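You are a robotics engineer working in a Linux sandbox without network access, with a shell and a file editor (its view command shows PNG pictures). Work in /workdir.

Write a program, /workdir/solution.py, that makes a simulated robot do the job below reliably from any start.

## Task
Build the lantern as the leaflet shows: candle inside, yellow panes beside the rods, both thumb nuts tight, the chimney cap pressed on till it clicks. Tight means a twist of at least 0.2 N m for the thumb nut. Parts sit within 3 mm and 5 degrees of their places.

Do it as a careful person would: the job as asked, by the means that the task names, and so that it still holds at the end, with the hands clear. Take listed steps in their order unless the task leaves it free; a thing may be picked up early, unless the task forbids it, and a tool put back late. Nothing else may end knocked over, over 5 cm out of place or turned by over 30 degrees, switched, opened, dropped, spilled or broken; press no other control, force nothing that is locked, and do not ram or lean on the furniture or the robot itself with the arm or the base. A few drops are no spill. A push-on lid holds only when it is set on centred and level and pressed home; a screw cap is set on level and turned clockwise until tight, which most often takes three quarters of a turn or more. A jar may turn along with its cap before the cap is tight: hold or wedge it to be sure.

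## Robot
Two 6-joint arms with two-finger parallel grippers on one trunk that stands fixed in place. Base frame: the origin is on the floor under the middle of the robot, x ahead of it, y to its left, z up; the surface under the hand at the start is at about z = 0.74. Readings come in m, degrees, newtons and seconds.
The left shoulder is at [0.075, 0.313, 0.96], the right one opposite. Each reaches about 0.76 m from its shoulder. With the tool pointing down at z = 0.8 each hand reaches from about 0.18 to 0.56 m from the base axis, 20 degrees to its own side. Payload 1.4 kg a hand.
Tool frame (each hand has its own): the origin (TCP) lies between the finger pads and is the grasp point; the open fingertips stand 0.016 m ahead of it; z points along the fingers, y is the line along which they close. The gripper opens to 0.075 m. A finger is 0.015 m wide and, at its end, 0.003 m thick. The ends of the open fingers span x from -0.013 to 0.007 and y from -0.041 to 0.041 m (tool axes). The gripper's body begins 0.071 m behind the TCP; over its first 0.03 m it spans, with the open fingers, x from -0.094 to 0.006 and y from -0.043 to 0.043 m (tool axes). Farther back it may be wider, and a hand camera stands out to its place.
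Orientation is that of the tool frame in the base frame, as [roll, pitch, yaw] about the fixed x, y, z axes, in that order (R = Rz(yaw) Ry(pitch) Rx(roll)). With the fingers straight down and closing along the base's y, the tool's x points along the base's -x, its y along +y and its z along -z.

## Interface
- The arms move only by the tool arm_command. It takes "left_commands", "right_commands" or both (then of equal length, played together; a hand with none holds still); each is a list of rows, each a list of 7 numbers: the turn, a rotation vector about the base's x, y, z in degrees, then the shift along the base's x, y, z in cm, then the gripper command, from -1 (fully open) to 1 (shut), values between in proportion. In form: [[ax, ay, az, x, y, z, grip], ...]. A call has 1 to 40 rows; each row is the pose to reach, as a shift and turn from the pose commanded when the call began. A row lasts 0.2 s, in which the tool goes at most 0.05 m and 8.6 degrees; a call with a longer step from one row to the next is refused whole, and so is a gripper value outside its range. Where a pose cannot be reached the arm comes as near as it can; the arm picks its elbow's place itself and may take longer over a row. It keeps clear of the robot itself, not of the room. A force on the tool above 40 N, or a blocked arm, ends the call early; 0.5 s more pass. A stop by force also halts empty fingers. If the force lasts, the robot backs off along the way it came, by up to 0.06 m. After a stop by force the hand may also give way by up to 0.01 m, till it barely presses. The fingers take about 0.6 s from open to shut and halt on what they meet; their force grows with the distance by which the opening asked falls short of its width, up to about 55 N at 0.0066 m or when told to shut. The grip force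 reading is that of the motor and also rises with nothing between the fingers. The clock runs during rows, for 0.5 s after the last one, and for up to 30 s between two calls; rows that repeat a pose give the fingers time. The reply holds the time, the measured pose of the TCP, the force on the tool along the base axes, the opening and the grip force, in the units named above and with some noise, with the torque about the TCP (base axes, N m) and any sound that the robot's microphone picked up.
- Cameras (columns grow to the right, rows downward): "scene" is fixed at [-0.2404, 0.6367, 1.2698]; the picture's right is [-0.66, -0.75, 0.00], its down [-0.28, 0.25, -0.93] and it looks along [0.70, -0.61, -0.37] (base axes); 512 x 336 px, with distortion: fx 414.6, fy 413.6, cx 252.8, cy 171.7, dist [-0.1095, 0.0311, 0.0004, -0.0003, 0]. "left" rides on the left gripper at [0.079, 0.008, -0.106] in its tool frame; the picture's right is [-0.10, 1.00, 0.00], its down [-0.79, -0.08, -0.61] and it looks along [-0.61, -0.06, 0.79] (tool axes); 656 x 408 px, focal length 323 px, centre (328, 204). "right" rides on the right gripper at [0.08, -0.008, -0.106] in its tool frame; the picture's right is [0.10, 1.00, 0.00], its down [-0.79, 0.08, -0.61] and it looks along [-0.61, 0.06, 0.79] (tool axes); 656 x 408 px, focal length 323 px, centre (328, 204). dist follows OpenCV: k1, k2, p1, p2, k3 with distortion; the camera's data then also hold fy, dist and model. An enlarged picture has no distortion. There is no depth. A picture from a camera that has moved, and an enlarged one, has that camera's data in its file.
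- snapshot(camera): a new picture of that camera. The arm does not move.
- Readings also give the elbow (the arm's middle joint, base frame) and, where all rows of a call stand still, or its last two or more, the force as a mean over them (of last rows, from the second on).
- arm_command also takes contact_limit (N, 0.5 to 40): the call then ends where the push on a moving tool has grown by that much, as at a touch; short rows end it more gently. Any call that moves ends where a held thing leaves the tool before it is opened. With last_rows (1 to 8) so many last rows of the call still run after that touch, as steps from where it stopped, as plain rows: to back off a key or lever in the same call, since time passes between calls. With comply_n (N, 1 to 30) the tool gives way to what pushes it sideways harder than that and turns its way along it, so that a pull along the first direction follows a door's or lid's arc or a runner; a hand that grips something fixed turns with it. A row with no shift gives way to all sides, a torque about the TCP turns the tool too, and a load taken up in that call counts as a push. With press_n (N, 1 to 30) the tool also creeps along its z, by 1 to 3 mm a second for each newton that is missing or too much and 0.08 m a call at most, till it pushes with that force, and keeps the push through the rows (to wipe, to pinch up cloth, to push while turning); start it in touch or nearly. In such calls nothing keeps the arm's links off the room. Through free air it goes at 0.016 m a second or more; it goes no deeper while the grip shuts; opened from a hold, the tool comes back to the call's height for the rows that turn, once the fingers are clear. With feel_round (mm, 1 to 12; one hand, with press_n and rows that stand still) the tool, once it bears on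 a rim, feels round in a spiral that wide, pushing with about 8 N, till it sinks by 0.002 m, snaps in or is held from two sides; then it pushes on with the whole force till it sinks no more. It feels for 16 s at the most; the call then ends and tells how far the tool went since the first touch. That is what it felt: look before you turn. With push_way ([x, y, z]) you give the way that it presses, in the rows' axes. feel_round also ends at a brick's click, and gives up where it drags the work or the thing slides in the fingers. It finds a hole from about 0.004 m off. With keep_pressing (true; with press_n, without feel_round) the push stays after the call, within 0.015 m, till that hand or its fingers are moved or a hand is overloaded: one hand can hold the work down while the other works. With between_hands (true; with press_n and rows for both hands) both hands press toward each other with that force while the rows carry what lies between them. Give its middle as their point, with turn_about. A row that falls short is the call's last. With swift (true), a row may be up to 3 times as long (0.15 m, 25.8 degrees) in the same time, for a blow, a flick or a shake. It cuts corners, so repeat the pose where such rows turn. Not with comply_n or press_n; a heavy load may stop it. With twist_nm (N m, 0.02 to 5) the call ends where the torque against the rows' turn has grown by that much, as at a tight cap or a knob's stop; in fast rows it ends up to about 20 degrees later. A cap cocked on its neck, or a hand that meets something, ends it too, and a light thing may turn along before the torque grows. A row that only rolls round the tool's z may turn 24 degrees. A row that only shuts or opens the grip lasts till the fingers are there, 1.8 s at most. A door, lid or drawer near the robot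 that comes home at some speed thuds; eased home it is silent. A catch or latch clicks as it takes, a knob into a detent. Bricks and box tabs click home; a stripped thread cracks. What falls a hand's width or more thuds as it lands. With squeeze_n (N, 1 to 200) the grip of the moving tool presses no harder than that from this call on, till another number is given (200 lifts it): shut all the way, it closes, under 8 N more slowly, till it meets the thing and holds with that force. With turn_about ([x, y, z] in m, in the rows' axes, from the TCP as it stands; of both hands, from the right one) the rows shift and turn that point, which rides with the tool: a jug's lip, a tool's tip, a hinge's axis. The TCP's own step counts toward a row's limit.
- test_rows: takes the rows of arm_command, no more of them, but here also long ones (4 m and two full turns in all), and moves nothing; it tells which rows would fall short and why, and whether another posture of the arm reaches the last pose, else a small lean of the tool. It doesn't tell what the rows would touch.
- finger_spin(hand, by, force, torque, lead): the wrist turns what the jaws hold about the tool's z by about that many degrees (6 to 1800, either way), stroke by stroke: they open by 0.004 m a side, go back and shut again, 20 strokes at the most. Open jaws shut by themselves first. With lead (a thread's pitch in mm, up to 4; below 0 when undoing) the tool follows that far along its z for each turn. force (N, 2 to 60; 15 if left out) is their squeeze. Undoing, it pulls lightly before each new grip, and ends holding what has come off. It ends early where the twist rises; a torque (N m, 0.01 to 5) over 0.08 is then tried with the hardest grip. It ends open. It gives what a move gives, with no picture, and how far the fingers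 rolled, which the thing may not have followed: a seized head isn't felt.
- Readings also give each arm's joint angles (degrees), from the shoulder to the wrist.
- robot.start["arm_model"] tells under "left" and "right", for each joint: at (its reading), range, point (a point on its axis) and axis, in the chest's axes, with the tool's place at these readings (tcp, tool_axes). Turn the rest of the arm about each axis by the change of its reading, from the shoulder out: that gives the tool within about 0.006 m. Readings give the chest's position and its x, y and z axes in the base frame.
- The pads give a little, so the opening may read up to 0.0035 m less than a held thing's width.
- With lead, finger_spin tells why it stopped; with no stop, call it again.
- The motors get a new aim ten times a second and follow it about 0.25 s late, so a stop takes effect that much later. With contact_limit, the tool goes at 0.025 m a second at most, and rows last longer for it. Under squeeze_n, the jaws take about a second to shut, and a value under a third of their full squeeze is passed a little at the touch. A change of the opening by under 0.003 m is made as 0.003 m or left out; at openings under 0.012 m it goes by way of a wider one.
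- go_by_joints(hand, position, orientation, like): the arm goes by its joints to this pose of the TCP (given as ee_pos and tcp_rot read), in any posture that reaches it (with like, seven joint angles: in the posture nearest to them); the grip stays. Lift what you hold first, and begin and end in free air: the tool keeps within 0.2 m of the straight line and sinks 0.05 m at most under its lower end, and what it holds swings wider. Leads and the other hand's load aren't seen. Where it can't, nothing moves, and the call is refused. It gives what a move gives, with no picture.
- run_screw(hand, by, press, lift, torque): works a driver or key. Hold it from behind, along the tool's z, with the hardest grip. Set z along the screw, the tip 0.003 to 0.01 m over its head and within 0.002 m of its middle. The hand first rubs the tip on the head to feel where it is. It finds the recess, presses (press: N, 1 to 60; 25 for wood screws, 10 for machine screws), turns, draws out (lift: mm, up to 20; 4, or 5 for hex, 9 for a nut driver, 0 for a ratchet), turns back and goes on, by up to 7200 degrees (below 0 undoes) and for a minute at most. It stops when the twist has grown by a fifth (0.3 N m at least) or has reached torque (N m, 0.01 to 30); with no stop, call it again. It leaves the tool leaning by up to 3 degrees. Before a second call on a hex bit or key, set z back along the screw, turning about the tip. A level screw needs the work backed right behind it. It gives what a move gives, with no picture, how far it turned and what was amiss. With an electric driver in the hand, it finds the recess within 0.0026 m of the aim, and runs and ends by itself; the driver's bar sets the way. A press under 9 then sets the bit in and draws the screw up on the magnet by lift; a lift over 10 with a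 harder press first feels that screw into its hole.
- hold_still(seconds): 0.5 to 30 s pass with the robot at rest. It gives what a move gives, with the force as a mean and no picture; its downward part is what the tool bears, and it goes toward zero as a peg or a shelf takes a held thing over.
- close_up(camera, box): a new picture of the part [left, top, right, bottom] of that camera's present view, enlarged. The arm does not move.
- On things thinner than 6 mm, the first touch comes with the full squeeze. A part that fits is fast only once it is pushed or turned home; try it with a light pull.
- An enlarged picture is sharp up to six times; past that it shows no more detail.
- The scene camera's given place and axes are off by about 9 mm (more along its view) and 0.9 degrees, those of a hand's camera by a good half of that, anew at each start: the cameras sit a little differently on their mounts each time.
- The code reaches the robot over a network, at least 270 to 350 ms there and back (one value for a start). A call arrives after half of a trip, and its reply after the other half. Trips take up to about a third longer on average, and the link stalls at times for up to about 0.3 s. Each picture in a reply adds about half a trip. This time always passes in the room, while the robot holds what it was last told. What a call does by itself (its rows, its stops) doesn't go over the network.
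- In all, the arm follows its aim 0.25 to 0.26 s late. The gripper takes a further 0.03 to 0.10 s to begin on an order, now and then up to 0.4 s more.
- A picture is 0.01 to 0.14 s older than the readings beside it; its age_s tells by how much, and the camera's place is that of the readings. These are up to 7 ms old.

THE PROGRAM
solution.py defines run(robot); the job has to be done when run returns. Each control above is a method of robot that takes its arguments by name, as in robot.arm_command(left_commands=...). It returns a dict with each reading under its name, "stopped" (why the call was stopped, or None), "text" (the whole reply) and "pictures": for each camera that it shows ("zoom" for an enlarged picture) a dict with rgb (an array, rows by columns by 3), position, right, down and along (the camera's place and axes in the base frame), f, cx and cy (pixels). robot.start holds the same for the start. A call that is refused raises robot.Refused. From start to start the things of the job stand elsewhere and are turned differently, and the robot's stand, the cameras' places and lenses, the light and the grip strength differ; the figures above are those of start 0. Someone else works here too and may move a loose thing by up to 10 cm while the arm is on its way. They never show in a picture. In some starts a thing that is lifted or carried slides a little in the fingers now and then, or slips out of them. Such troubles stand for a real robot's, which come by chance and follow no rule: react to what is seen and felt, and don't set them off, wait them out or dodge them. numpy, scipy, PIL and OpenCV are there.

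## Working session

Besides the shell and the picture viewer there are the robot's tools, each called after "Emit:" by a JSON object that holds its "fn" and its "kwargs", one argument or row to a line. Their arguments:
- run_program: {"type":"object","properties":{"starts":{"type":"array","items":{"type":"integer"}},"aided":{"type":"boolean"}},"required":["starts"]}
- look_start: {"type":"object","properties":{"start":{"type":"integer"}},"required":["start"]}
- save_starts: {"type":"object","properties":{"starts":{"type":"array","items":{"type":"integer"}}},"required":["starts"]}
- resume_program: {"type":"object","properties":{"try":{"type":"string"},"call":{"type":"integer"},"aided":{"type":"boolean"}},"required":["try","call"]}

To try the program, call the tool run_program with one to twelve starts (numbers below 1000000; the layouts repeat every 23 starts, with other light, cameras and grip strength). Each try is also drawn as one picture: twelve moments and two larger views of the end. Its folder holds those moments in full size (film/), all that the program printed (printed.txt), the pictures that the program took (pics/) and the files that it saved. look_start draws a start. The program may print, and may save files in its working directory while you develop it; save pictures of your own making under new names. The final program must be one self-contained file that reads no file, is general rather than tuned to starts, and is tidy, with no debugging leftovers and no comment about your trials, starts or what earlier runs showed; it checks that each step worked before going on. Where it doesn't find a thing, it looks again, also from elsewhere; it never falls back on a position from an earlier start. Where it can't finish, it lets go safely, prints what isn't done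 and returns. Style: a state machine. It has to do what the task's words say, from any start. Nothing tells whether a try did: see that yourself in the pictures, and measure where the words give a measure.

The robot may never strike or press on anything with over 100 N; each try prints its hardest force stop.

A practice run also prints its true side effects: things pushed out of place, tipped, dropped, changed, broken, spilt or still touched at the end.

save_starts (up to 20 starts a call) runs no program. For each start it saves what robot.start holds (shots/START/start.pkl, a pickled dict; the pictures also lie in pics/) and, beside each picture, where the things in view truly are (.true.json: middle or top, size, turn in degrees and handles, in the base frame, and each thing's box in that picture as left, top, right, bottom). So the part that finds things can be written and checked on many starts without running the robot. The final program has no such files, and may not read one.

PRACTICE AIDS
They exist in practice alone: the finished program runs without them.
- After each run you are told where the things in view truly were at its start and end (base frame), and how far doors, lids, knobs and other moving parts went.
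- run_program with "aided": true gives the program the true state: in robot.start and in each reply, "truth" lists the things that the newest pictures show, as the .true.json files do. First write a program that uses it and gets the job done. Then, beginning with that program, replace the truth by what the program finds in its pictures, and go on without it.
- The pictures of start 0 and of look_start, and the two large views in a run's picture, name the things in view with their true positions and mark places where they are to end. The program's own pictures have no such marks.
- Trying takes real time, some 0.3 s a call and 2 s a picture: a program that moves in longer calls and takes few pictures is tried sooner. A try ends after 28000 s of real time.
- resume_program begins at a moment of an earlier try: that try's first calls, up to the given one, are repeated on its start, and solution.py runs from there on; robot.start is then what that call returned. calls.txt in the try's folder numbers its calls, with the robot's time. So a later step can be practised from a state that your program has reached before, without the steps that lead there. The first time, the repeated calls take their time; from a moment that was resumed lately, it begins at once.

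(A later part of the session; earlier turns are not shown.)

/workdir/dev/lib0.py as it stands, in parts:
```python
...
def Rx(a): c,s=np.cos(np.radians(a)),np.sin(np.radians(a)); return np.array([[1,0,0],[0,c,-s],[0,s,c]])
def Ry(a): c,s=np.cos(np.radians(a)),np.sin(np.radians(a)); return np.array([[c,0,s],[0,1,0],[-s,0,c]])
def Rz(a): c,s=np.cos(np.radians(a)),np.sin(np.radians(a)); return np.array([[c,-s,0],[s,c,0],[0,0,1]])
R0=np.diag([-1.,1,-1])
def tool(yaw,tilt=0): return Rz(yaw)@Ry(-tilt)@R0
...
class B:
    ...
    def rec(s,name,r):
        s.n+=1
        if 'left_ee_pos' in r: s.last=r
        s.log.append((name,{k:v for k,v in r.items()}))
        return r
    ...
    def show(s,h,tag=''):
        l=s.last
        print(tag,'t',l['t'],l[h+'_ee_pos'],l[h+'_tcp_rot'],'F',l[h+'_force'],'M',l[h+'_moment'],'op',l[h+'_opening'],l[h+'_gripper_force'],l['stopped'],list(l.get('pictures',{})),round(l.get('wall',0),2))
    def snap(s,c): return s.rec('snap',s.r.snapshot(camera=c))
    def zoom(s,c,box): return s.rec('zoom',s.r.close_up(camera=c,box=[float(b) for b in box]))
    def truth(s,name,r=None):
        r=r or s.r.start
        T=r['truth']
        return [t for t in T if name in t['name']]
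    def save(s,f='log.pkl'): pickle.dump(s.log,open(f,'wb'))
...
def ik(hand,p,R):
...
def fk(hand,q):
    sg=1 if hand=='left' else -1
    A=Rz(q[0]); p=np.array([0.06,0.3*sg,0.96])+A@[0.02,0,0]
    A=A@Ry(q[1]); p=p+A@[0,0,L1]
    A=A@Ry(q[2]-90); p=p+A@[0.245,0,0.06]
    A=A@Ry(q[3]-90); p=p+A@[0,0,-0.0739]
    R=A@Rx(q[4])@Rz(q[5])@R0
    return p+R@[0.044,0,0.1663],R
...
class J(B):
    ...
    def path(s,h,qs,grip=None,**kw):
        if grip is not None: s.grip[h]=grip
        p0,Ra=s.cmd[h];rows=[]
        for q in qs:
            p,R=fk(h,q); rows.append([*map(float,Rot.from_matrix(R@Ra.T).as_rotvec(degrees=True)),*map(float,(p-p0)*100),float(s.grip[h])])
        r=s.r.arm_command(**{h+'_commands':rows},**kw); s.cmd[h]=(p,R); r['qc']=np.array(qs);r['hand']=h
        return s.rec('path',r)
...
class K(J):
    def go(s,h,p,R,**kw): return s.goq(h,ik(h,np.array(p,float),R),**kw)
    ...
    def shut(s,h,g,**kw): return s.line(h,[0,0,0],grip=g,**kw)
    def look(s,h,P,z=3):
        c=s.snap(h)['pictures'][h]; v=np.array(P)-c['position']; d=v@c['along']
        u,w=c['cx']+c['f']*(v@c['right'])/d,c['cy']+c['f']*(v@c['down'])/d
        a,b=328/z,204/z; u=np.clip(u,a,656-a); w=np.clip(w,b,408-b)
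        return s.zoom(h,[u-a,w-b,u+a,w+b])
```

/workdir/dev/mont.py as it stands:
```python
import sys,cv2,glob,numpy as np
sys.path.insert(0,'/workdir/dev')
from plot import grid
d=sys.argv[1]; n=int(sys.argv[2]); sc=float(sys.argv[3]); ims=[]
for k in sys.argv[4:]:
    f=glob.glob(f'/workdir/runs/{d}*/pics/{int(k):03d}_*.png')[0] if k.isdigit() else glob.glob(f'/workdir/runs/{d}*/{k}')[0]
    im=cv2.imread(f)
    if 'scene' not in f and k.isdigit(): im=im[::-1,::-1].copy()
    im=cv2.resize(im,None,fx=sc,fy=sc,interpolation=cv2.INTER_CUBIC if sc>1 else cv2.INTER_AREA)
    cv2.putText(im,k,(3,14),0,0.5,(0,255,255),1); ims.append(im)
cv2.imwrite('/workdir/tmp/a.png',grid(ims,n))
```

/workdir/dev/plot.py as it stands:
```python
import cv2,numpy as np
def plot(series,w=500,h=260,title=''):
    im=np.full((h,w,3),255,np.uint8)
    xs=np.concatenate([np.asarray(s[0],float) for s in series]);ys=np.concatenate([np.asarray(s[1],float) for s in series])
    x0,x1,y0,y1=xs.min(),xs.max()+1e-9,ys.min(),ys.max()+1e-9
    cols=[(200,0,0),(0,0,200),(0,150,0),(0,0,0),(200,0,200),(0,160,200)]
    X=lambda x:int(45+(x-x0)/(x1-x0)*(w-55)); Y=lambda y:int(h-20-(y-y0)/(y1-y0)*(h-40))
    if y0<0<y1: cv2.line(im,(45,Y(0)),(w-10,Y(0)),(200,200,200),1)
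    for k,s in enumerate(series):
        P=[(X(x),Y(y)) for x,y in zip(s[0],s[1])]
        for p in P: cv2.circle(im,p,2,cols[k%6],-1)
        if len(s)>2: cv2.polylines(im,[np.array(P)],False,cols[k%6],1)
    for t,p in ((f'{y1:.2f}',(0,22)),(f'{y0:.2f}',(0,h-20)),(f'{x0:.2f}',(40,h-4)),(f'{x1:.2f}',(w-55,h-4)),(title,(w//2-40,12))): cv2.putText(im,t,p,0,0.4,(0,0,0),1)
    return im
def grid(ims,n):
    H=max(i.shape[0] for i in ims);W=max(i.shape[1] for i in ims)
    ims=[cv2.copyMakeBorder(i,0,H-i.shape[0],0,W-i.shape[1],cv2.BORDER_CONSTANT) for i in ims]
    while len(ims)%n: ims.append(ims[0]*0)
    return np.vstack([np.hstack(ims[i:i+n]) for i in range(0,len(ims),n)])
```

View /workdir/tmp/a.png

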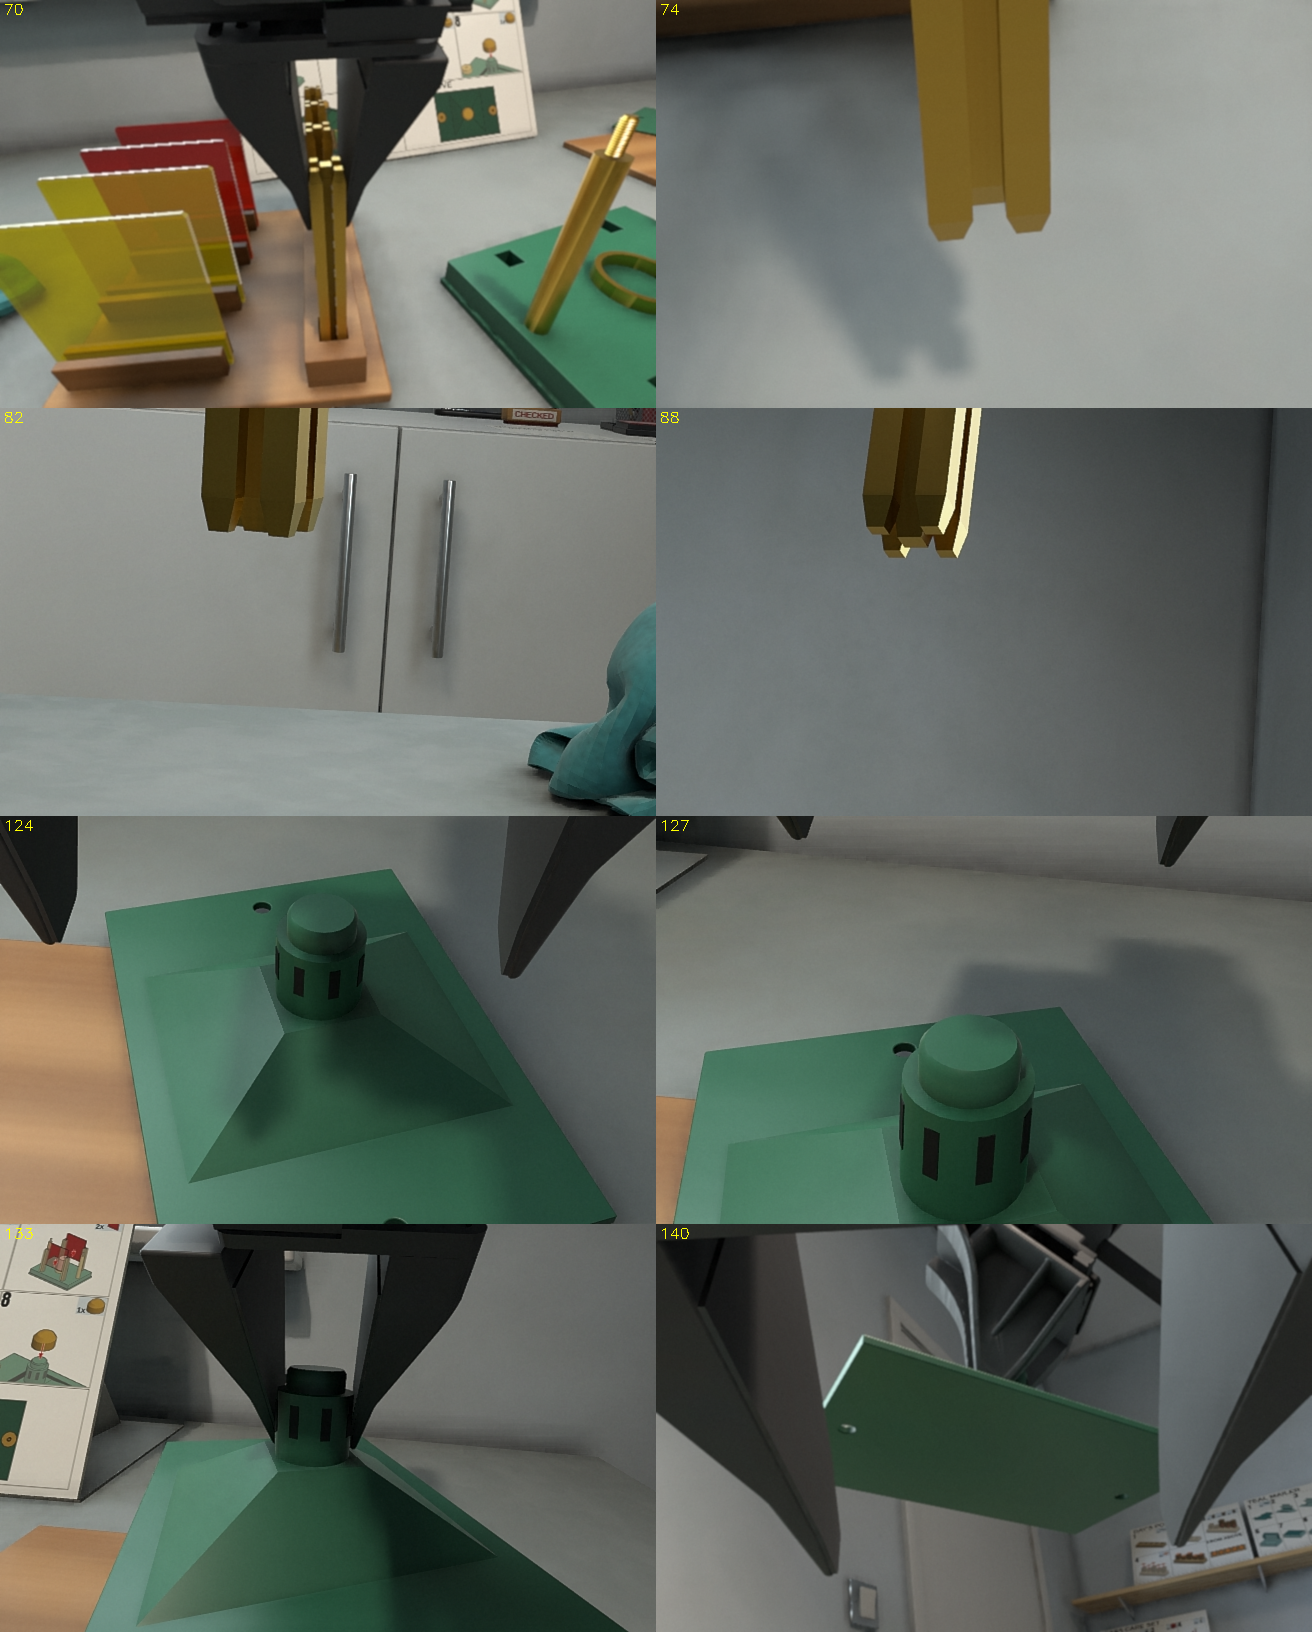

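```bash
cd /workdir; mkdir -p src
cat > src/10_geometry.py <<'E'
# ---------------------------------------------------------------- geometry

X, Y, Z = np.eye(3)
MM = 1e-3


def vec(*values):
    return np.array(values, float)


def unit(v):
    return np.asarray(v, float) / np.linalg.norm(v, axis=-1, keepdims=True)


def turn(rotvec):
    """Rotation matrix of a rotation vector in degrees."""
    return cv2.Rodrigues(np.radians(np.asarray(rotvec, float)))[0]


def turn_of(R):
    """Rotation vector, in degrees, of a rotation matrix."""
    return Rotation.from_matrix(R[:3, :3]).as_rotvec(degrees=True)


def pose(p=(0, 0, 0), R=None):
    T = np.eye(4)
    T[:3, 3] = p
    if R is not None:
        T[:3, :3] = R
    return T


def flat_pose(x, y, z, yaw):
    return pose((x, y, z), turn(Z * yaw))


def inverse(T):
    return pose(-T[:3, :3].T @ T[:3, 3], T[:3, :3].T)


def apply(T, points):
    return np.asarray(points, float) @ T[:3, :3].T + T[:3, 3]


def shifted(T, shift):
    return pose(T[:3, 3] + shift, T[:3, :3])


def nudged(T, step):
    """T moved by a step (metres, then degrees) along and about its own axes."""
    return T @ pose(step[:3], turn(step[3:]))


def step_between(A, B):
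    """The step that nudges A onto B."""
    D = inverse(A) @ B
    return np.r_[D[:3, 3], turn_of(D)]


def wrap(angle, period=360.0):
    return (angle + period / 2) % period - period / 2


def heading(v):
    return math.degrees(math.atan2(v[1], v[0]))


def yaw_of(T):
    return heading(T[:3, 0])


def toward(azimuth):
    return turn(Z * azimuth) @ X


def angle_between(a, b):
    return math.degrees(math.acos(np.clip(unit(a) @ unit(b), -1, 1)))


def lean_of(T):
    return angle_between(T[:3, 2], Z)


def swing(a, b):
    """The shortest rotation that takes direction a to direction b."""
    axis = np.cross(unit(a), unit(b))
    size = np.linalg.norm(axis)
    return np.eye(3) if size < 1e-9 else turn(axis / size * angle_between(a, b))
E
cat > src/30_shapes.py <<'E'
# ---------------------------------------------------------------- edge models


class Shape:
    """A rigid part as a set of edges, and of convex solids that hide edges."""

    def __init__(self):
        self.lines, self.circles, self.cones, self.solids = [], [], [], []

    def loop(self, corners):
        self.lines += [(corners[i - 1], corners[i]) for i in range(len(corners))]
        return self

    def solid(self, corners):
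        planes = np.unique(ConvexHull(corners).equations.round(7), axis=0)
        self.solids.append((np.asarray(corners, float), planes))
        return self

    def stack(self, levels, centre=(0, 0), edges=True):
        """A square-cut solid through levels of (half x, half y, z)."""
        rings = [rectangle(a, b, z, centre) for a, b, z in levels]
        if edges:
            self.loop(rings[0]).loop(rings[-1])
            for low, high in zip(rings, rings[1:]):
                self.lines += list(zip(low, high))
        return self.solid(np.vstack(rings))

    def circle(self, radius, z, centre=(0, 0)):
        self.circles.append((vec(*centre, z), radius))
        return self

    def lathe(self, levels, centre=(0, 0), rims=(0, -1)):
        """A round solid through levels of (radius, z)."""
        for k in rims:
            self.circle(*levels[k], centre)
        for (r0, z0), (r1, z1) in zip(levels, levels[1:]):
            self.cones.append((vec(*centre, z0), r0, vec(*centre, z1), r1))
        spokes = np.array([toward(a) for a in range(0, 360, 20)])
        return self.solid(np.vstack([vec(*centre, z) + r * spokes for r, z in levels]))

    def corners(self):
        return np.vstack([corners for corners, _ in self.solids])

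    def samples(self, eye, spacing):
        """Points on the edges as seen from the eye, and the edges' directions there."""
        points, ways = [], []
        for a, b in self.lines + self._outlines(eye):
            n = int(np.linalg.norm(b - a) / spacing) + 1
            points.append(a + np.outer((np.arange(n) + 0.5) / n, b - a))
            ways.append(np.tile(unit(b - a), (n, 1)))
        for centre, radius in self.circles:
            a = np.linspace(0, 2 * np.pi, max(12, int(2 * np.pi * radius / spacing)), False)
            points.append(centre + radius * np.c_[np.cos(a), np.sin(a), 0 * a])
            ways.append(np.c_[-np.sin(a), np.cos(a), 0 * a])
        return np.vstack(points), np.vstack(ways)

    def _outlines(self, eye):
        lines = []
        for a, r0, b, r1 in self.cones:
            v = eye - a
            grazing = (r0 + (r1 - r0) * v[2] / (b[2] - a[2])) / max(math.hypot(*v[:2]), 1e-9)
            if abs(grazing) < 1:
                for side in (-1, 1):
                    spoke = toward(heading(v) + side * math.degrees(math.acos(grazing)))
                    lines.append((a + r0 * spoke, b + r1 * spoke))
        return lines

    def hides(self, eye, points, margin):
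        """Which points lie behind the solids, these being grown by the margin."""
        hidden = np.zeros(len(points), bool)
        for _, planes in self.solids:
            start = planes[:, :3] @ eye + planes[:, 3] - margin
            rate = (points - eye) @ planes[:, :3].T
            at = -start / np.where(np.abs(rate) < 1e-12, 1e-12, rate)
            enter = np.where(rate < 0, at, 0).max(1)
            leave = np.where(rate >= 0, at, 1).min(1)
            hidden |= enter < np.minimum(leave, 1)
        return hidden


def rectangle(a, b, z, centre=(0, 0)):
    return vec(*centre, z) + np.array([(a, b, 0), (-a, b, 0), (-a, -b, 0), (a, -b, 0)])
E
cat > src/40_vision.py <<'E'
# ---------------------------------------------------------------- pictures


class Picture:
    """An undistorted picture; its points are given in the camera's own frame."""

    def __init__(self, data):
        self.rgb = np.asarray(data["rgb"])[:, :, :3]
        self.f = float(data["f"])
        self.centre = vec(data["cx"] - 0.5, data["cy"] - 0.5)
        self.size = vec(*self.rgb.shape[1::-1])
        smooth = cv2.GaussianBlur(self.rgb.astype(np.float32), (0, 0), 0.8)
        r, g, b = cv2.split(np.log(smooth + 25))
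        self.tones = cv2.merge([(r + g + b) / 3, 1.5 * (r - g), 0.8 * ((r + g) / 2 - b)])

    def pixels(self, points):
        points = np.asarray(points, float)
        return points[..., :2] / np.maximum(points[..., 2:], 1e-3) * self.f + self.centre

    def rays(self, pixels):
        flat = (np.asarray(pixels, float) - self.centre) / self.f
        return np.concatenate([flat, np.ones_like(flat[..., :1])], axis=-1)

    def shows(self, pixels, margin=3):
        return ((pixels > margin) & (pixels < self.size - 1 - margin)).all(-1)

    def read(self, image, pixels):
        return cv2.remap(image, pixels.astype(np.float32), None, cv2.INTER_LINEAR,
                         borderMode=cv2.BORDER_REPLICATE)

    def contrast(self, pixels, normals, offsets):
        """The change of tone per pixel along each normal, at each offset."""
        along = normals[:, ::-1] * (1, -1)
        line = pixels[:, None] + normals[:, None] * offsets[:, None]
        profile = sum(self.read(self.tones, line + k * along[:, None]) for k in (-1.5, 0, 1.5)) / 3
        return np.linalg.norm(np.gradient(profile, offsets, axis=1), axis=2)

    def edges_near(self, pixels, normals, reach, keep=3):
        """Offsets and strengths of the strongest edges along each normal."""
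        pitch = max(0.5, reach / 30)
        offsets = np.arange(-reach - pitch, reach + 1.5 * pitch, pitch)
        c = self.contrast(pixels, normals, offsets)
        before, here, after = c[:, :-2], c[:, 1:-1], c[:, 2:]
        peak = (here > before) & (here >= after) & (here > EDGE_FLOOR)
        peak &= here > 0.2 * here.max(1, keepdims=True)
        place = offsets[1:-1] + 0.5 * pitch * (before - after) / np.minimum(
            before - 2 * here + after, -1e-9)
        best = np.argsort(-here * peak, axis=1)[:, :keep]
        found = np.take_along_axis(peak, best, 1)
        return (np.where(found, np.take_along_axis(place, best, 1), 1e6),
                np.take_along_axis(here, best, 1) * found)


EDGE_FLOOR = 0.012


def visible_edges(picture, shape, T, others=(), spacing=6.0):
    """Edge points and directions (in the shape's frame) that the picture should show."""
    eye = inverse(T)[:3, 3]
    distance = np.linalg.norm(shape.corners().mean(0) - eye)
    points, ways = shape.samples(eye, spacing * distance / picture.f)
    seen = apply(T, points)
    keep = picture.shows(picture.pixels(seen)) & (seen[:, 2] > 0.02)
    points, ways, seen = points[keep], ways[keep], seen[keep]
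    keep = ~shape.hides(eye, points, -0.12 * MM)
    keep &= np.linalg.norm(np.cross(ways, unit(points - eye)), axis=1) > 0.15
    for other, place, margin in others:
        back = inverse(place)
        keep &= ~other.hides(back[:3, 3], apply(back, seen), margin)
    return points[keep], ways[keep]


def edge_pixels(picture, T, points, ways):
    pixels = picture.pixels(apply(T, points))
    along = unit(picture.pixels(apply(T, points + 1e-4 * ways)) - pixels)
    return pixels, along[:, ::-1] * (1, -1)


def edge_rates(picture, T, points, normals):
    """Pixels that each edge point moves along its normal for a unit step of the pose."""
    seen = apply(T, points)
    push = np.c_[normals, -(normals * seen[:, :2]).sum(1) / seen[:, 2]] * picture.f / seen[:, 2:]
    push = push @ T[:3, :3]
    return np.c_[push, np.radians(np.cross(points, push))]


Fit = namedtuple("Fit", "pose info share count")


def fit_edges(pictures, shape, T, spread, others=(), reaches=(12, 6, 3), prior=None):
    """Refine the pose T of a shape in the camera's frame so that its edges meet the pictures'.

    spread is the uncertainty of the prior pose along and about the shape's own axes."""
    prior = T if prior is None else prior
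    stiffness = np.diag(1 / np.square(spread))
    info, share, count = np.zeros((6, 6)), 0.0, 0
    for reach in reaches:
        sets = []
        for picture in pictures:
            points, ways = visible_edges(picture, shape, T, others)
            if len(points):
                pixels, normals = edge_pixels(picture, T, points, ways)
                offsets, _ = picture.edges_near(pixels, normals, reach)
                sets.append((picture, points, normals, (pixels * normals).sum(1)[:, None] + offsets))
        if not sets:
            return Fit(T, np.zeros((6, 6)), 0.0, 0)
        for width in np.geomspace(reach * 0.7, max(0.7, reach * 0.2), 6):
            rates, misses = [], []
            for picture, points, normals, targets in sets:
                gaps = targets - (picture.pixels(apply(T, points)) * normals).sum(1)[:, None]
                misses.append(np.take_along_axis(gaps, np.abs(gaps).argmin(1)[:, None], 1)[:, 0])
                rates.append(edge_rates(picture, T, points, normals))
            rates, misses = np.vstack(rates), np.concatenate(misses)
            weights = 1 / (1 + (misses / width) ** 2) ** 2 / max(width, 2.0) ** 2
            info = rates.T @ (rates * weights[:, None])
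            pull = rates.T @ (weights * misses) + stiffness @ step_between(T, prior)
            T = nudged(T, np.linalg.solve(info + stiffness, pull))
        share, count = float(np.mean(np.abs(misses) < 1.3)), len(misses)
    return Fit(T, info, share, count)
E
cat > src/00_head.py <<'E'
"""Builds the glass lantern of the leaflet."""

import itertools
import math
from collections import namedtuple

import cv2
import numpy as np
from scipy.optimize import least_squares
from scipy.spatial import ConvexHull
from scipy.spatial.transform import Rotation
E
cat > dev/base.py <<'E'
import glob,pickle,json,sys,os
for _f in sorted(glob.glob('/workdir/src/*.py')): exec(compile(open(_f).read(),_f,'exec'))
sys.path.insert(0,'/workdir/dev')
from plot import plot,grid
np.set_printoptions(precision=4,suppress=True,linewidth=200)
def campose(p): return pose(p['position'],np.c_[p['right'],p['down'],p['along']] if 0 else Rotation.from_matrix(np.c_[p['right'],p['down'],p['along']]).as_matrix())
def loadpic(run,k):
    f=glob.glob(f'/workdir/runs/{run}*/pics/{k:03d}_*.png')[0]
    d=json.load(open(f[:-4]+'.json')); d['rgb']=cv2.imread(f)[:,:,::-1].copy(); return d
def draw(pic,items,sc=1,flip=True,txt=''):
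    im=cv2.resize(pic.rgb[:,:,::-1],None,fx=sc,fy=sc,interpolation=cv2.INTER_CUBIC)
    cols=[(0,0,255),(255,0,255),(255,128,0),(255,255,255),(0,255,255)]
    for i,(shape,T,others) in enumerate(items):
        P,W=visible_edges(pic,shape,T,others,4)
        for u in pic.pixels(apply(T,P)): 
            v=(u+0.5)*sc-0.5; im[int(round(v[1])),int(round(v[0]))]=cols[i%5]
            if sc>=1.5 or 1: cv2.circle(im,(int(round(v[0]*16)),int(round(v[1]*16))),10,cols[i%5],-1,cv2.LINE_AA,4)
    if flip: im=im[::-1,::-1].copy()
    cv2.putText(im,txt,(3,14),0,0.5,(0,255,255),1)
    return im
def bundle(make,params,views,fixed=(),reaches=(10,6,4,3,2)):
    """views: list of [pictures,T,others]; fits shape parameters and poses"""
    names=[k for k in params if k not in fixed]
    for reach in reaches:
        sh=make(**params); data=[]
        for vi,(pics,T,others) in enumerate(views):
            for pic in pics:
                eye=inverse(T)[:3,3]; sp=6*np.linalg.norm(sh.corners().mean(0)-eye)/pic.f
                P,W=sh.samples(eye,sp); seen=apply(T,P)
                keep=pic.shows(pic.pixels(seen))&~sh.hides(eye,P,-0.12e-3)
                for o,pl,m in others:
                    bk=inverse(pl); keep&=~o.hides(bk[:3,3],apply(bk,seen),m)
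                if not keep.any(): continue
                px,n=edge_pixels(pic,T,P[keep],W[keep]); off,st=pic.edges_near(px,n,reach)
                off=np.take_along_axis(off,np.abs(off).argmin(1)[:,None],1)[:,0]
                Jp=edge_rates(pic,T,P[keep],n); Js=[]
                for k in names:
                    for e in (1e-7,-1e-7):
                        P2,_=make(**{**params,k:params[k]+e}).samples(eye,sp)
                        if len(P2)==len(P): break
                    Js.append(((pic.pixels(apply(T,P2[keep]))-px)*n).sum(1)/e)
                J=np.zeros((len(off),6*len(views)+len(names))); J[:,6*vi:6*vi+6]=Jp; J[:,6*len(views):]=np.array(Js).T
                ok=np.abs(off)<1e3; data.append((J[ok],off[ok]))
        J=np.vstack([d[0] for d in data]); r=np.concatenate([d[1] for d in data]); x=np.zeros(J.shape[1])
        reg=np.diag(np.r_[np.tile([1e4]*3+[0.1]*3,len(views)),[1e6]*len(names)])
        for it in range(8):
            w=1/(1+((r-J@x)/max(0.6,reach*0.25))**2)**2; H=J.T@(J*w[:,None])+reg; x=np.linalg.solve(H,J.T@(w*r))
        for vi,v in enumerate(views): v[1]=nudged(v[1],x[6*vi:6*vi+6])
        for k,d in zip(names,x[6*len(views):]): params[k]+=d
    sd=np.sqrt(np.diag(np.linalg.inv(H)))[6*len(views):]
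    print('median resid',np.median(np.abs(r-J@x)),' '.join(f'{k}={params[k]*1e3:.2f}({s*1e3:.2f})' for k,s in zip(names,sd)))
    return params
E
cat > dev/fitbase.py <<'E'
from base import *
def make(a,b,zt,zp,s,h,ro,ri,zr,rx,rr,zs,rs,ztop,A=0.094,B=0.067):
    S=Shape()
    S.stack([(a,b,zp),(a,b,zt)]); S.lines=S.lines[4:]
    S.stack([(A,B,0),(A,B,zp)])
    for i in (-1,1):
        for j in (-1,1): S.loop(rectangle(h,h,zt,(i*s,j*s)))
        S.lathe([(rr,zt),(rr,zs)],(i*rx,0)); S.lathe([(rs,zs),(rs,ztop)],(i*rx,0),rims=(-1,))
    S.lathe([(ro,zt),(ro,zr)]).circle(ri,zr)
    return S
par=dict(a=.092,b=.065,zt=.022,zp=.006,s=.049,h=.0075,ro=.023,ri=.020,zr=.032,rx=.08,rr=.006,zs=.132,rs=.0028,ztop=.146)
Tb=flat_pose(0.475,0.079,0.74,-76)
pts={4:[((391,347),(.092,-.065,.022)),((116,191),(-.092,-.065,.022)),((251,89),(-.092,.065,.022)),((334,289),(.049,-.049,.022)),((186,208),(-.049,-.049,.022)),((286,118),(-.049,.049,.022)),((418,175),(.049,.049,.022))]}
d=loadpic('007',4);pic=Picture(d)
uv=np.array([[655-u,407-v] for (u,v),P in pts[4]],float);P=np.array([P for _,P in pts[4]])
Km=np.array([[pic.f,0,pic.centre[0]],[0,pic.f,pic.centre[1]],[0,0,1]])
ok,rv,tv=cv2.solvePnP(P,uv,Km,None,flags=cv2.SOLVEPNP_IPPE if 0 else cv2.SOLVEPNP_SQPNP)
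T=pose(tv[:,0],cv2.Rodrigues(rv)[0]); C=campose(d)
print(step_between(inverse(C)@Tb,T))
Tw=C@T
ims=[];views=[]
for ks in ((4,6),(10,12),(16,18),(21,24)):
    ds=[loadpic('007',k) for k in ks]; pics=[Picture(x) for x in ds]; T=inverse(campose(ds[0]))@Tw
    f=fit_edges(pics[:1],make(**par),T,[.02]*3+[5]*3,reaches=(20,14,8,5,3)); print(f.share,f.count)
    views.append([pics,f.pose,[]])
par=bundle(make,par,views,reaches=(8,8,6,4,3,2,2))
for v,k in zip(views,(4,10,16,21)):
    ims.append(draw(v[0][0],[(make(**par),v[1],[])])); print(step_between(campose(loadpic('007',k)),Tb@inverse(v[1])))
cv2.imwrite('../tmp/a.png',grid(ims,2))
E
cd dev; python3 fitbase.py
```

```text
[-0.0161  0.002   0.0191  0.4414  1.223  -1.122 ]
0.7884130982367759 794
0.823170731707317 820
0.7503217503217503 777
0.8246225319396051 861
median resid 0.2280396232370011 a=92.29(0.04) b=65.30(0.04) zt=23.96(0.09) zp=5.30(0.08) s=50.29(0.03) h=7.25(0.02) ro=23.24(0.02) ri=19.57(0.02) zr=34.10(0.10) rx=80.54(0.04) rr=6.39(0.01) zs=134.53(0.22) rs=2.63(0.08) ztop=146.72(0.20)
[-0.01   -0.0082  0.0022  1.6679 -0.3456 -1.4248]
[-0.0089 -0.0092  0.0024  1.7452  0.4387 -1.0822]
[-0.0105 -0.011   0.0059  0.6998 -0.826  -2.314 ]
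[-0.0083 -0.0089  0.0029  1.9536  0.0387 -1.4962]
```

View /workdir/tmp/a.png

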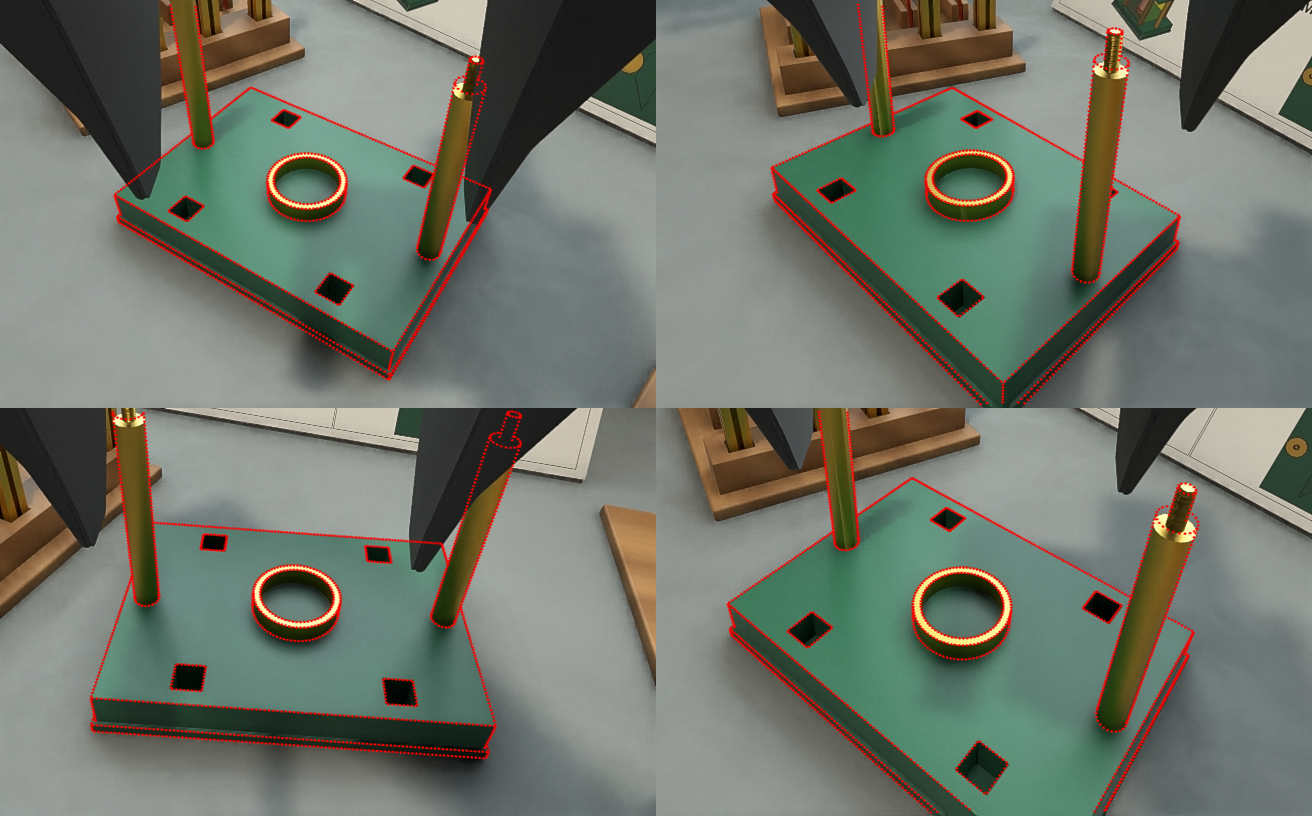

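```bash
cd /workdir; python3 - <<'E'
import sys; sys.path.insert(0,'dev')
from base import *
ims=[]
for k in (4,13,27,5,14,28):
    d=loadpic('008',k); im=d['rgb'][:,:,::-1].astype(float)/255
    im=(im**0.6*255).astype(np.uint8).copy()
    for x in range(0,656,50): cv2.line(im,(x,0),(x,6),(0,255,255),1); cv2.putText(im,str(x),(x,16),0,0.3,(0,255,255),1)
    for y in range(0,408,50): cv2.line(im,(0,y),(6,y),(0,255,255),1); cv2.putText(im,str(y),(8,y+3),0,0.3,(0,255,255),1)
    ims.append(im); print(k,d['f'],d['cx'],d['cy'])
cv2.imwrite('tmp/a.png',grid([ims[i] for i in (0,3,1,4,2,5)],2))
E
```

```text
4 323.0 328.0 204.0
13 323.0 328.0 204.0
27 323.0 328.0 204.0
5 823.6 328.0 214.2
14 823.6 328.0 214.2
28 823.6 328.0 214.2
```

View /workdir/tmp/a.png

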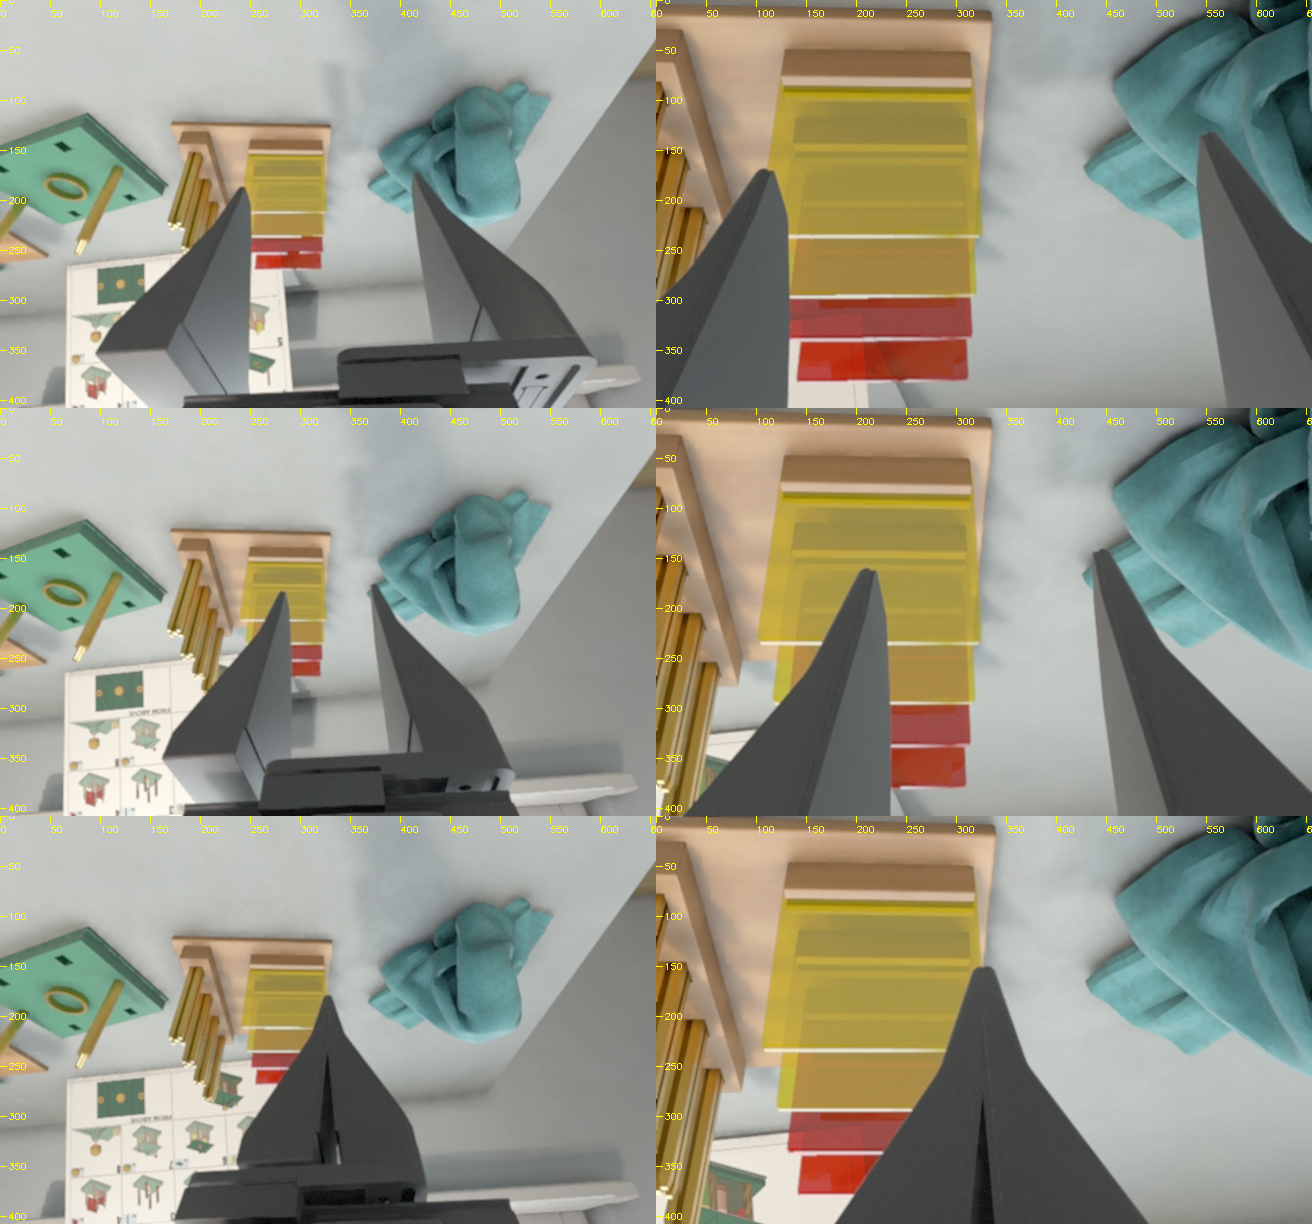

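```bash
cd /workdir; cat >> dev/lib0.py <<'E'
def feasible(h,p,R,m=0):
    q=ik(h,np.array(p,float),R)
    return np.linalg.norm(fk(h,q)[0]-p)<1e-4 and q[2]>35 and abs(q[3])<84 and abs(q[4])<80 and abs(q[5])<112
E
cat dev/lib0.py > solution.py; cat >> solution.py <<'E'
def run(robot):
    b=K(robot)
    c=np.array(b.truth('base')[0]['centre']); c[2]=0.77
    rng=np.random.default_rng(int(c[0]*1e3))
    home={'left':([0.25,0.45,0.97],tool(30,15)),'right':([0.25,-0.45,0.97],tool(-30,15))}
    for h in home: b.go(h,*home[h])
    for h in ('left','right'):
        sg=1 if h=='left' else -1
        b.go(h,[0.3,sg*0.15,0.97],tool(-30*sg,20))
        n=0
        while n<26:
            p=np.array([rng.uniform(.22,.52),c[1]+rng.uniform(-.25,.25),rng.uniform(.92,1.0)])
            R=Rz(rng.uniform(-120,120))@Ry(-rng.uniform(-15,45))@Rx(rng.uniform(-20,20))@R0
            if not feasible(h,p,R) or p[1]*sg<-0.08: continue
            cam=p+R@[.079,0,-.106]; v=R.T@(c-cam); al=v@[-.61,0,.79]; u,w=v[1]/al,v@[-.79,0,-.61]/al
            if al<0 or abs(u)>.35 or not -.35<w<-.05 or cam[2]<.98: continue
            n+=1
            b.go(h,p,R,rate=10); b.rec('hold',robot.hold_still(seconds=0.5)); b.zoom(h,[109,0,547,272])
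        b.go(h,[0.3,sg*0.15,0.97],tool(-30*sg,20))
        b.go(h,*home[h])
        for g in (-0.5,0,0.5,1,-1):
            b.shut(h,g); b.shut(h,g); b.snap(h); b.zoom(h,[200,120,456,280])
    b.go('left',[0.3,0.1,0.9],tool(0,0)); b.shut('left',1)
    b.go('right',[0.33,-0.1,0.94],tool(90,50)); b.snap('right'); b.look('right',[0.3,0.1,0.92],3)
    b.go('right',[0.33,-0.1,0.94],tool(70,50)); b.look('right',[0.3,0.1,0.98],1.5)
    b.save()
    print(' '*2500)
E
```

```text
(no output)
```

Emit:
{"fn": "run_program", "kwargs": {
  "starts": [1,2,12],
  "aided": true
}}

```text
start 1: the program ran to its end; ended at 289 s after 213 calls; force stops 0; side effects: none; picture: runs/009_start1/film.png
truly, at the start (base frame, m): lantern base middle [0.475, 0.079, 0.813], turned -76.0 degrees; grooved post middle [0.577, 0.245, 0.812], turned -98.0 degrees; grooved post middle [0.532, 0.251, 0.812], turned -98.0 degrees; grooved post middle [0.486, 0.258, 0.812], turned -98.0 degrees; grooved post middle [0.441, 0.264, 0.812], turned -98.0 degrees; red glass pane middle [0.591, 0.35, 0.802], turned -98.0 degrees; red glass pane middle [0.545, 0.356, 0.802], turned -98.0 degrees; yellow glass pane middle [0.503, 0.363, 0.802], turned -98.0 degrees; yellow glass pane middle [0.457, 0.369, 0.802], turned -98.0 degrees; pillar candle middle [0.4, -0.108, 0.77], turned -123.0 degrees; lantern roof middle [0.632, -0.312, 0.781], turned -157.0 degrees; thumb nut middle [0.503, -0.176, 0.757], turned 30.0 degrees; thumb nut middle [0.491, -0.256, 0.757], turned 92.0 degrees; chimney cap middle [0.446, -0.32, 0.758], turned 8.0 degrees; teal t-shirt middle [0.503, 0.589, 0.772], its own corners (two of the hem, then the upper outer ends) [[0.424, 0.585, 0.741],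 [0.496, 0.593, 0.741], [0.552, 0.491, 0.741], [0.448, 0.666, 0.741]], the middle of its top edge [0.587, 0.566, 0.745], 20% lying open; square parts board middle [0.565, -0.227, 0.745], turned -88.0 degrees
truly, at the end (base frame, m): lantern base middle [0.475, 0.079, 0.813], turned -76.0 degrees; grooved post middle [0.577, 0.245, 0.812], turned -98.0 degrees; grooved post middle [0.532, 0.251, 0.812], turned -98.0 degrees; grooved post middle [0.486, 0.258, 0.812], turned -98.0 degrees; grooved post middle [0.441, 0.264, 0.812], turned -98.0 degrees; red glass pane middle [0.591, 0.35, 0.802], turned -98.0 degrees; red glass pane middle [0.545, 0.356, 0.802], turned -98.0 degrees; yellow glass pane middle [0.503, 0.363, 0.802], turned -98.0 degrees; yellow glass pane middle [0.457, 0.369, 0.802], turned -98.0 degrees; pillar candle middle [0.4, -0.108, 0.77], turned -123.0 degrees; lantern roof middle [0.632, -0.312, 0.781], turned -157.0 degrees; thumb nut middle [0.503, -0.176, 0.757], turned 30.0 degrees; thumb nut middle [0.491, -0.256, 0.757], turned 92.0 degrees; chimney cap middle [0.446, -0.32, 0.758], turned 8.0 degrees; square parts board middle [0.565, -0.227, 0.745], turned -88.0 degrees; pane stand middle [0.518, 0.32, 0.757], turned -98.0 degrees

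start 2: the program ran to its end; ended at 296 s after 213 calls; force stops 0; side effects: none; picture: runs/009_start2/film.png
truly, at the start (base frame, m): lantern base middle [0.494, 0.018, 0.813], turned -111.0 degrees; grooved post middle [0.603, 0.204, 0.812], turned -81.0 degrees; grooved post middle [0.557, 0.197, 0.812], turned -81.0 degrees; grooved post middle [0.512, 0.189, 0.812], turned -81.0 degrees; grooved post middle [0.466, 0.182, 0.812], turned -81.0 degrees; red glass pane middle [0.584, 0.308, 0.802], turned -81.0 degrees; red glass pane middle [0.539, 0.301, 0.802], turned -81.0 degrees; yellow glass pane middle [0.497, 0.294, 0.802], turned -81.0 degrees; yellow glass pane middle [0.451, 0.287, 0.802], turned -81.0 degrees; pillar candle middle [0.415, -0.225, 0.77], turned 141.0 degrees; lantern roof middle [0.646, -0.326, 0.781], turned 176.0 degrees; thumb nut middle [0.501, -0.243, 0.757], turned 38.0 degrees; thumb nut middle [0.485, -0.287, 0.757], turned 90.0 degrees; chimney cap middle [0.494, -0.414, 0.752], turned 11.0 degrees; teal t-shirt middle [0.503, 0.539, 0.772], its own corners (two of the hem, then the upper outer ends) [[0.424, 0.535, 0.741], [0.496, 0.543, 0.741], [0.552, 0.441, 0.741], [0.448, 0.616, 0.741]], the middle of its top edge [0.587, 0.517, 0.745], 20% lying open; square parts board middle [0.56, -0.26, 0.745], turned -90.0 degrees
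truly, at the end (base frame, m): lantern base middle [0.494, 0.018, 0.813], turned -111.0 degrees; grooved post middle [0.603, 0.204, 0.812], turned -81.0 degrees; grooved post middle [0.557, 0.197, 0.812], turned -81.0 degrees; grooved post middle [0.512, 0.189, 0.812], turned -81.0 degrees; grooved post middle [0.466, 0.182, 0.812], turned -81.0 degrees; red glass pane middle [0.584, 0.308, 0.802], turned -81.0 degrees; red glass pane middle [0.539, 0.301, 0.802], turned -81.0 degrees; yellow glass pane middle [0.497, 0.294, 0.802], turned -81.0 degrees; yellow glass pane middle [0.451, 0.287, 0.802], turned -81.0 degrees; pillar candle middle [0.415, -0.225, 0.77], turned 141.0 degrees; lantern roof middle [0.646, -0.326, 0.781], turned 176.0 degrees; thumb nut middle [0.501, -0.243, 0.757], turned 38.0 degrees; thumb nut middle [0.485, -0.287, 0.757], turned 90.0 degrees; chimney cap middle [0.494, -0.414, 0.752], turned 11.0 degrees; pane stand middle [0.524, 0.258, 0.757], turned -81.0 degrees; square parts board middle [0.56, -0.26, 0.745], turned -90.0 degrees

start 12: the program ran to its end; ended at 293 s after 213 calls; force stops 0; side effects: none; picture: runs/009_start12/film.png
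truly, at the start (base frame, m): lantern base middle [0.491, 0.025, 0.813], turned -77.0 degrees; grooved post middle [0.582, 0.187, 0.812], turned -93.0 degrees; grooved post middle [0.536, 0.189, 0.812], turned -93.0 degrees; grooved post middle [0.49, 0.191, 0.812], turned -93.0 degrees; grooved post middle [0.444, 0.193, 0.812], turned -93.0 degrees; red glass pane middle [0.585, 0.293, 0.802], turned -93.0 degrees; red glass pane middle [0.539, 0.295, 0.802], turned -93.0 degrees; yellow glass pane middle [0.496, 0.297, 0.802], turned -93.0 degrees; yellow glass pane middle [0.451, 0.299, 0.802], turned -93.0 degrees; pillar candle middle [0.478, -0.107, 0.759], turned -180.0 degrees; lantern roof middle [0.607, -0.308, 0.781], turned 80.0 degrees; thumb nut middle [0.438, -0.242, 0.752], turned -88.0 degrees; thumb nut middle [0.485, -0.287, 0.757], turned 90.0 degrees; chimney cap middle [0.45, -0.394, 0.752], turned 44.0 degrees; teal t-shirt middle [0.503, 0.539, 0.772], its own corners (two of the hem, then the upper outer ends) [[0.424, 0.535, 0.741], [0.496, 0.543, 0.741], [0.552, 0.441, 0.741], [0.448, 0.616, 0.741]], the middle of its top edge [0.587, 0.517, 0.745], 20% lying open; square parts board middle [0.56, -0.26, 0.745], turned -90.0 degrees
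truly, at the end (base frame, m): lantern base middle [0.491, 0.025, 0.813], turned -77.0 degrees; grooved post middle [0.582, 0.187, 0.812], turned -93.0 degrees; grooved post middle [0.536, 0.189, 0.812], turned -93.0 degrees; grooved post middle [0.49, 0.191, 0.812], turned -93.0 degrees; grooved post middle [0.444, 0.193, 0.812], turned -93.0 degrees; red glass pane middle [0.585, 0.293, 0.802], turned -93.0 degrees; red glass pane middle [0.539, 0.295, 0.802], turned -93.0 degrees; yellow glass pane middle [0.496, 0.297, 0.802], turned -93.0 degrees; yellow glass pane middle [0.451, 0.299, 0.802], turned -93.0 degrees; pillar candle middle [0.478, -0.107, 0.759], turned -180.0 degrees; lantern roof middle [0.607, -0.308, 0.781], turned 80.0 degrees; thumb nut middle [0.438, -0.242, 0.752], turned -88.0 degrees; thumb nut middle [0.485, -0.287, 0.757], turned 90.0 degrees; chimney cap middle [0.45, -0.394, 0.752], turned 44.0 degrees; pane stand middle [0.516, 0.256, 0.757], turned -93.0 degrees; square parts board middle [0.56, -0.26, 0.745], turned -90.0 degrees
```

```bash
cd /workdir; python3 - <<'E'
import sys; sys.path.insert(0,'dev')
from base import *
ims=[]
for r in ('009_start1/','009_start2/'):
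  fs=sorted(glob.glob('runs/'+r+'pics/*.png'))[-3:]
  for f in fs: ims.append(cv2.resize((((cv2.imread(f)[::-1,::-1]/255)**.6)*255).astype(np.uint8),None,fx=.8,fy=.8))
cv2.imwrite('tmp/a.png',grid(ims,3))
E
```

```text
(no output)
```

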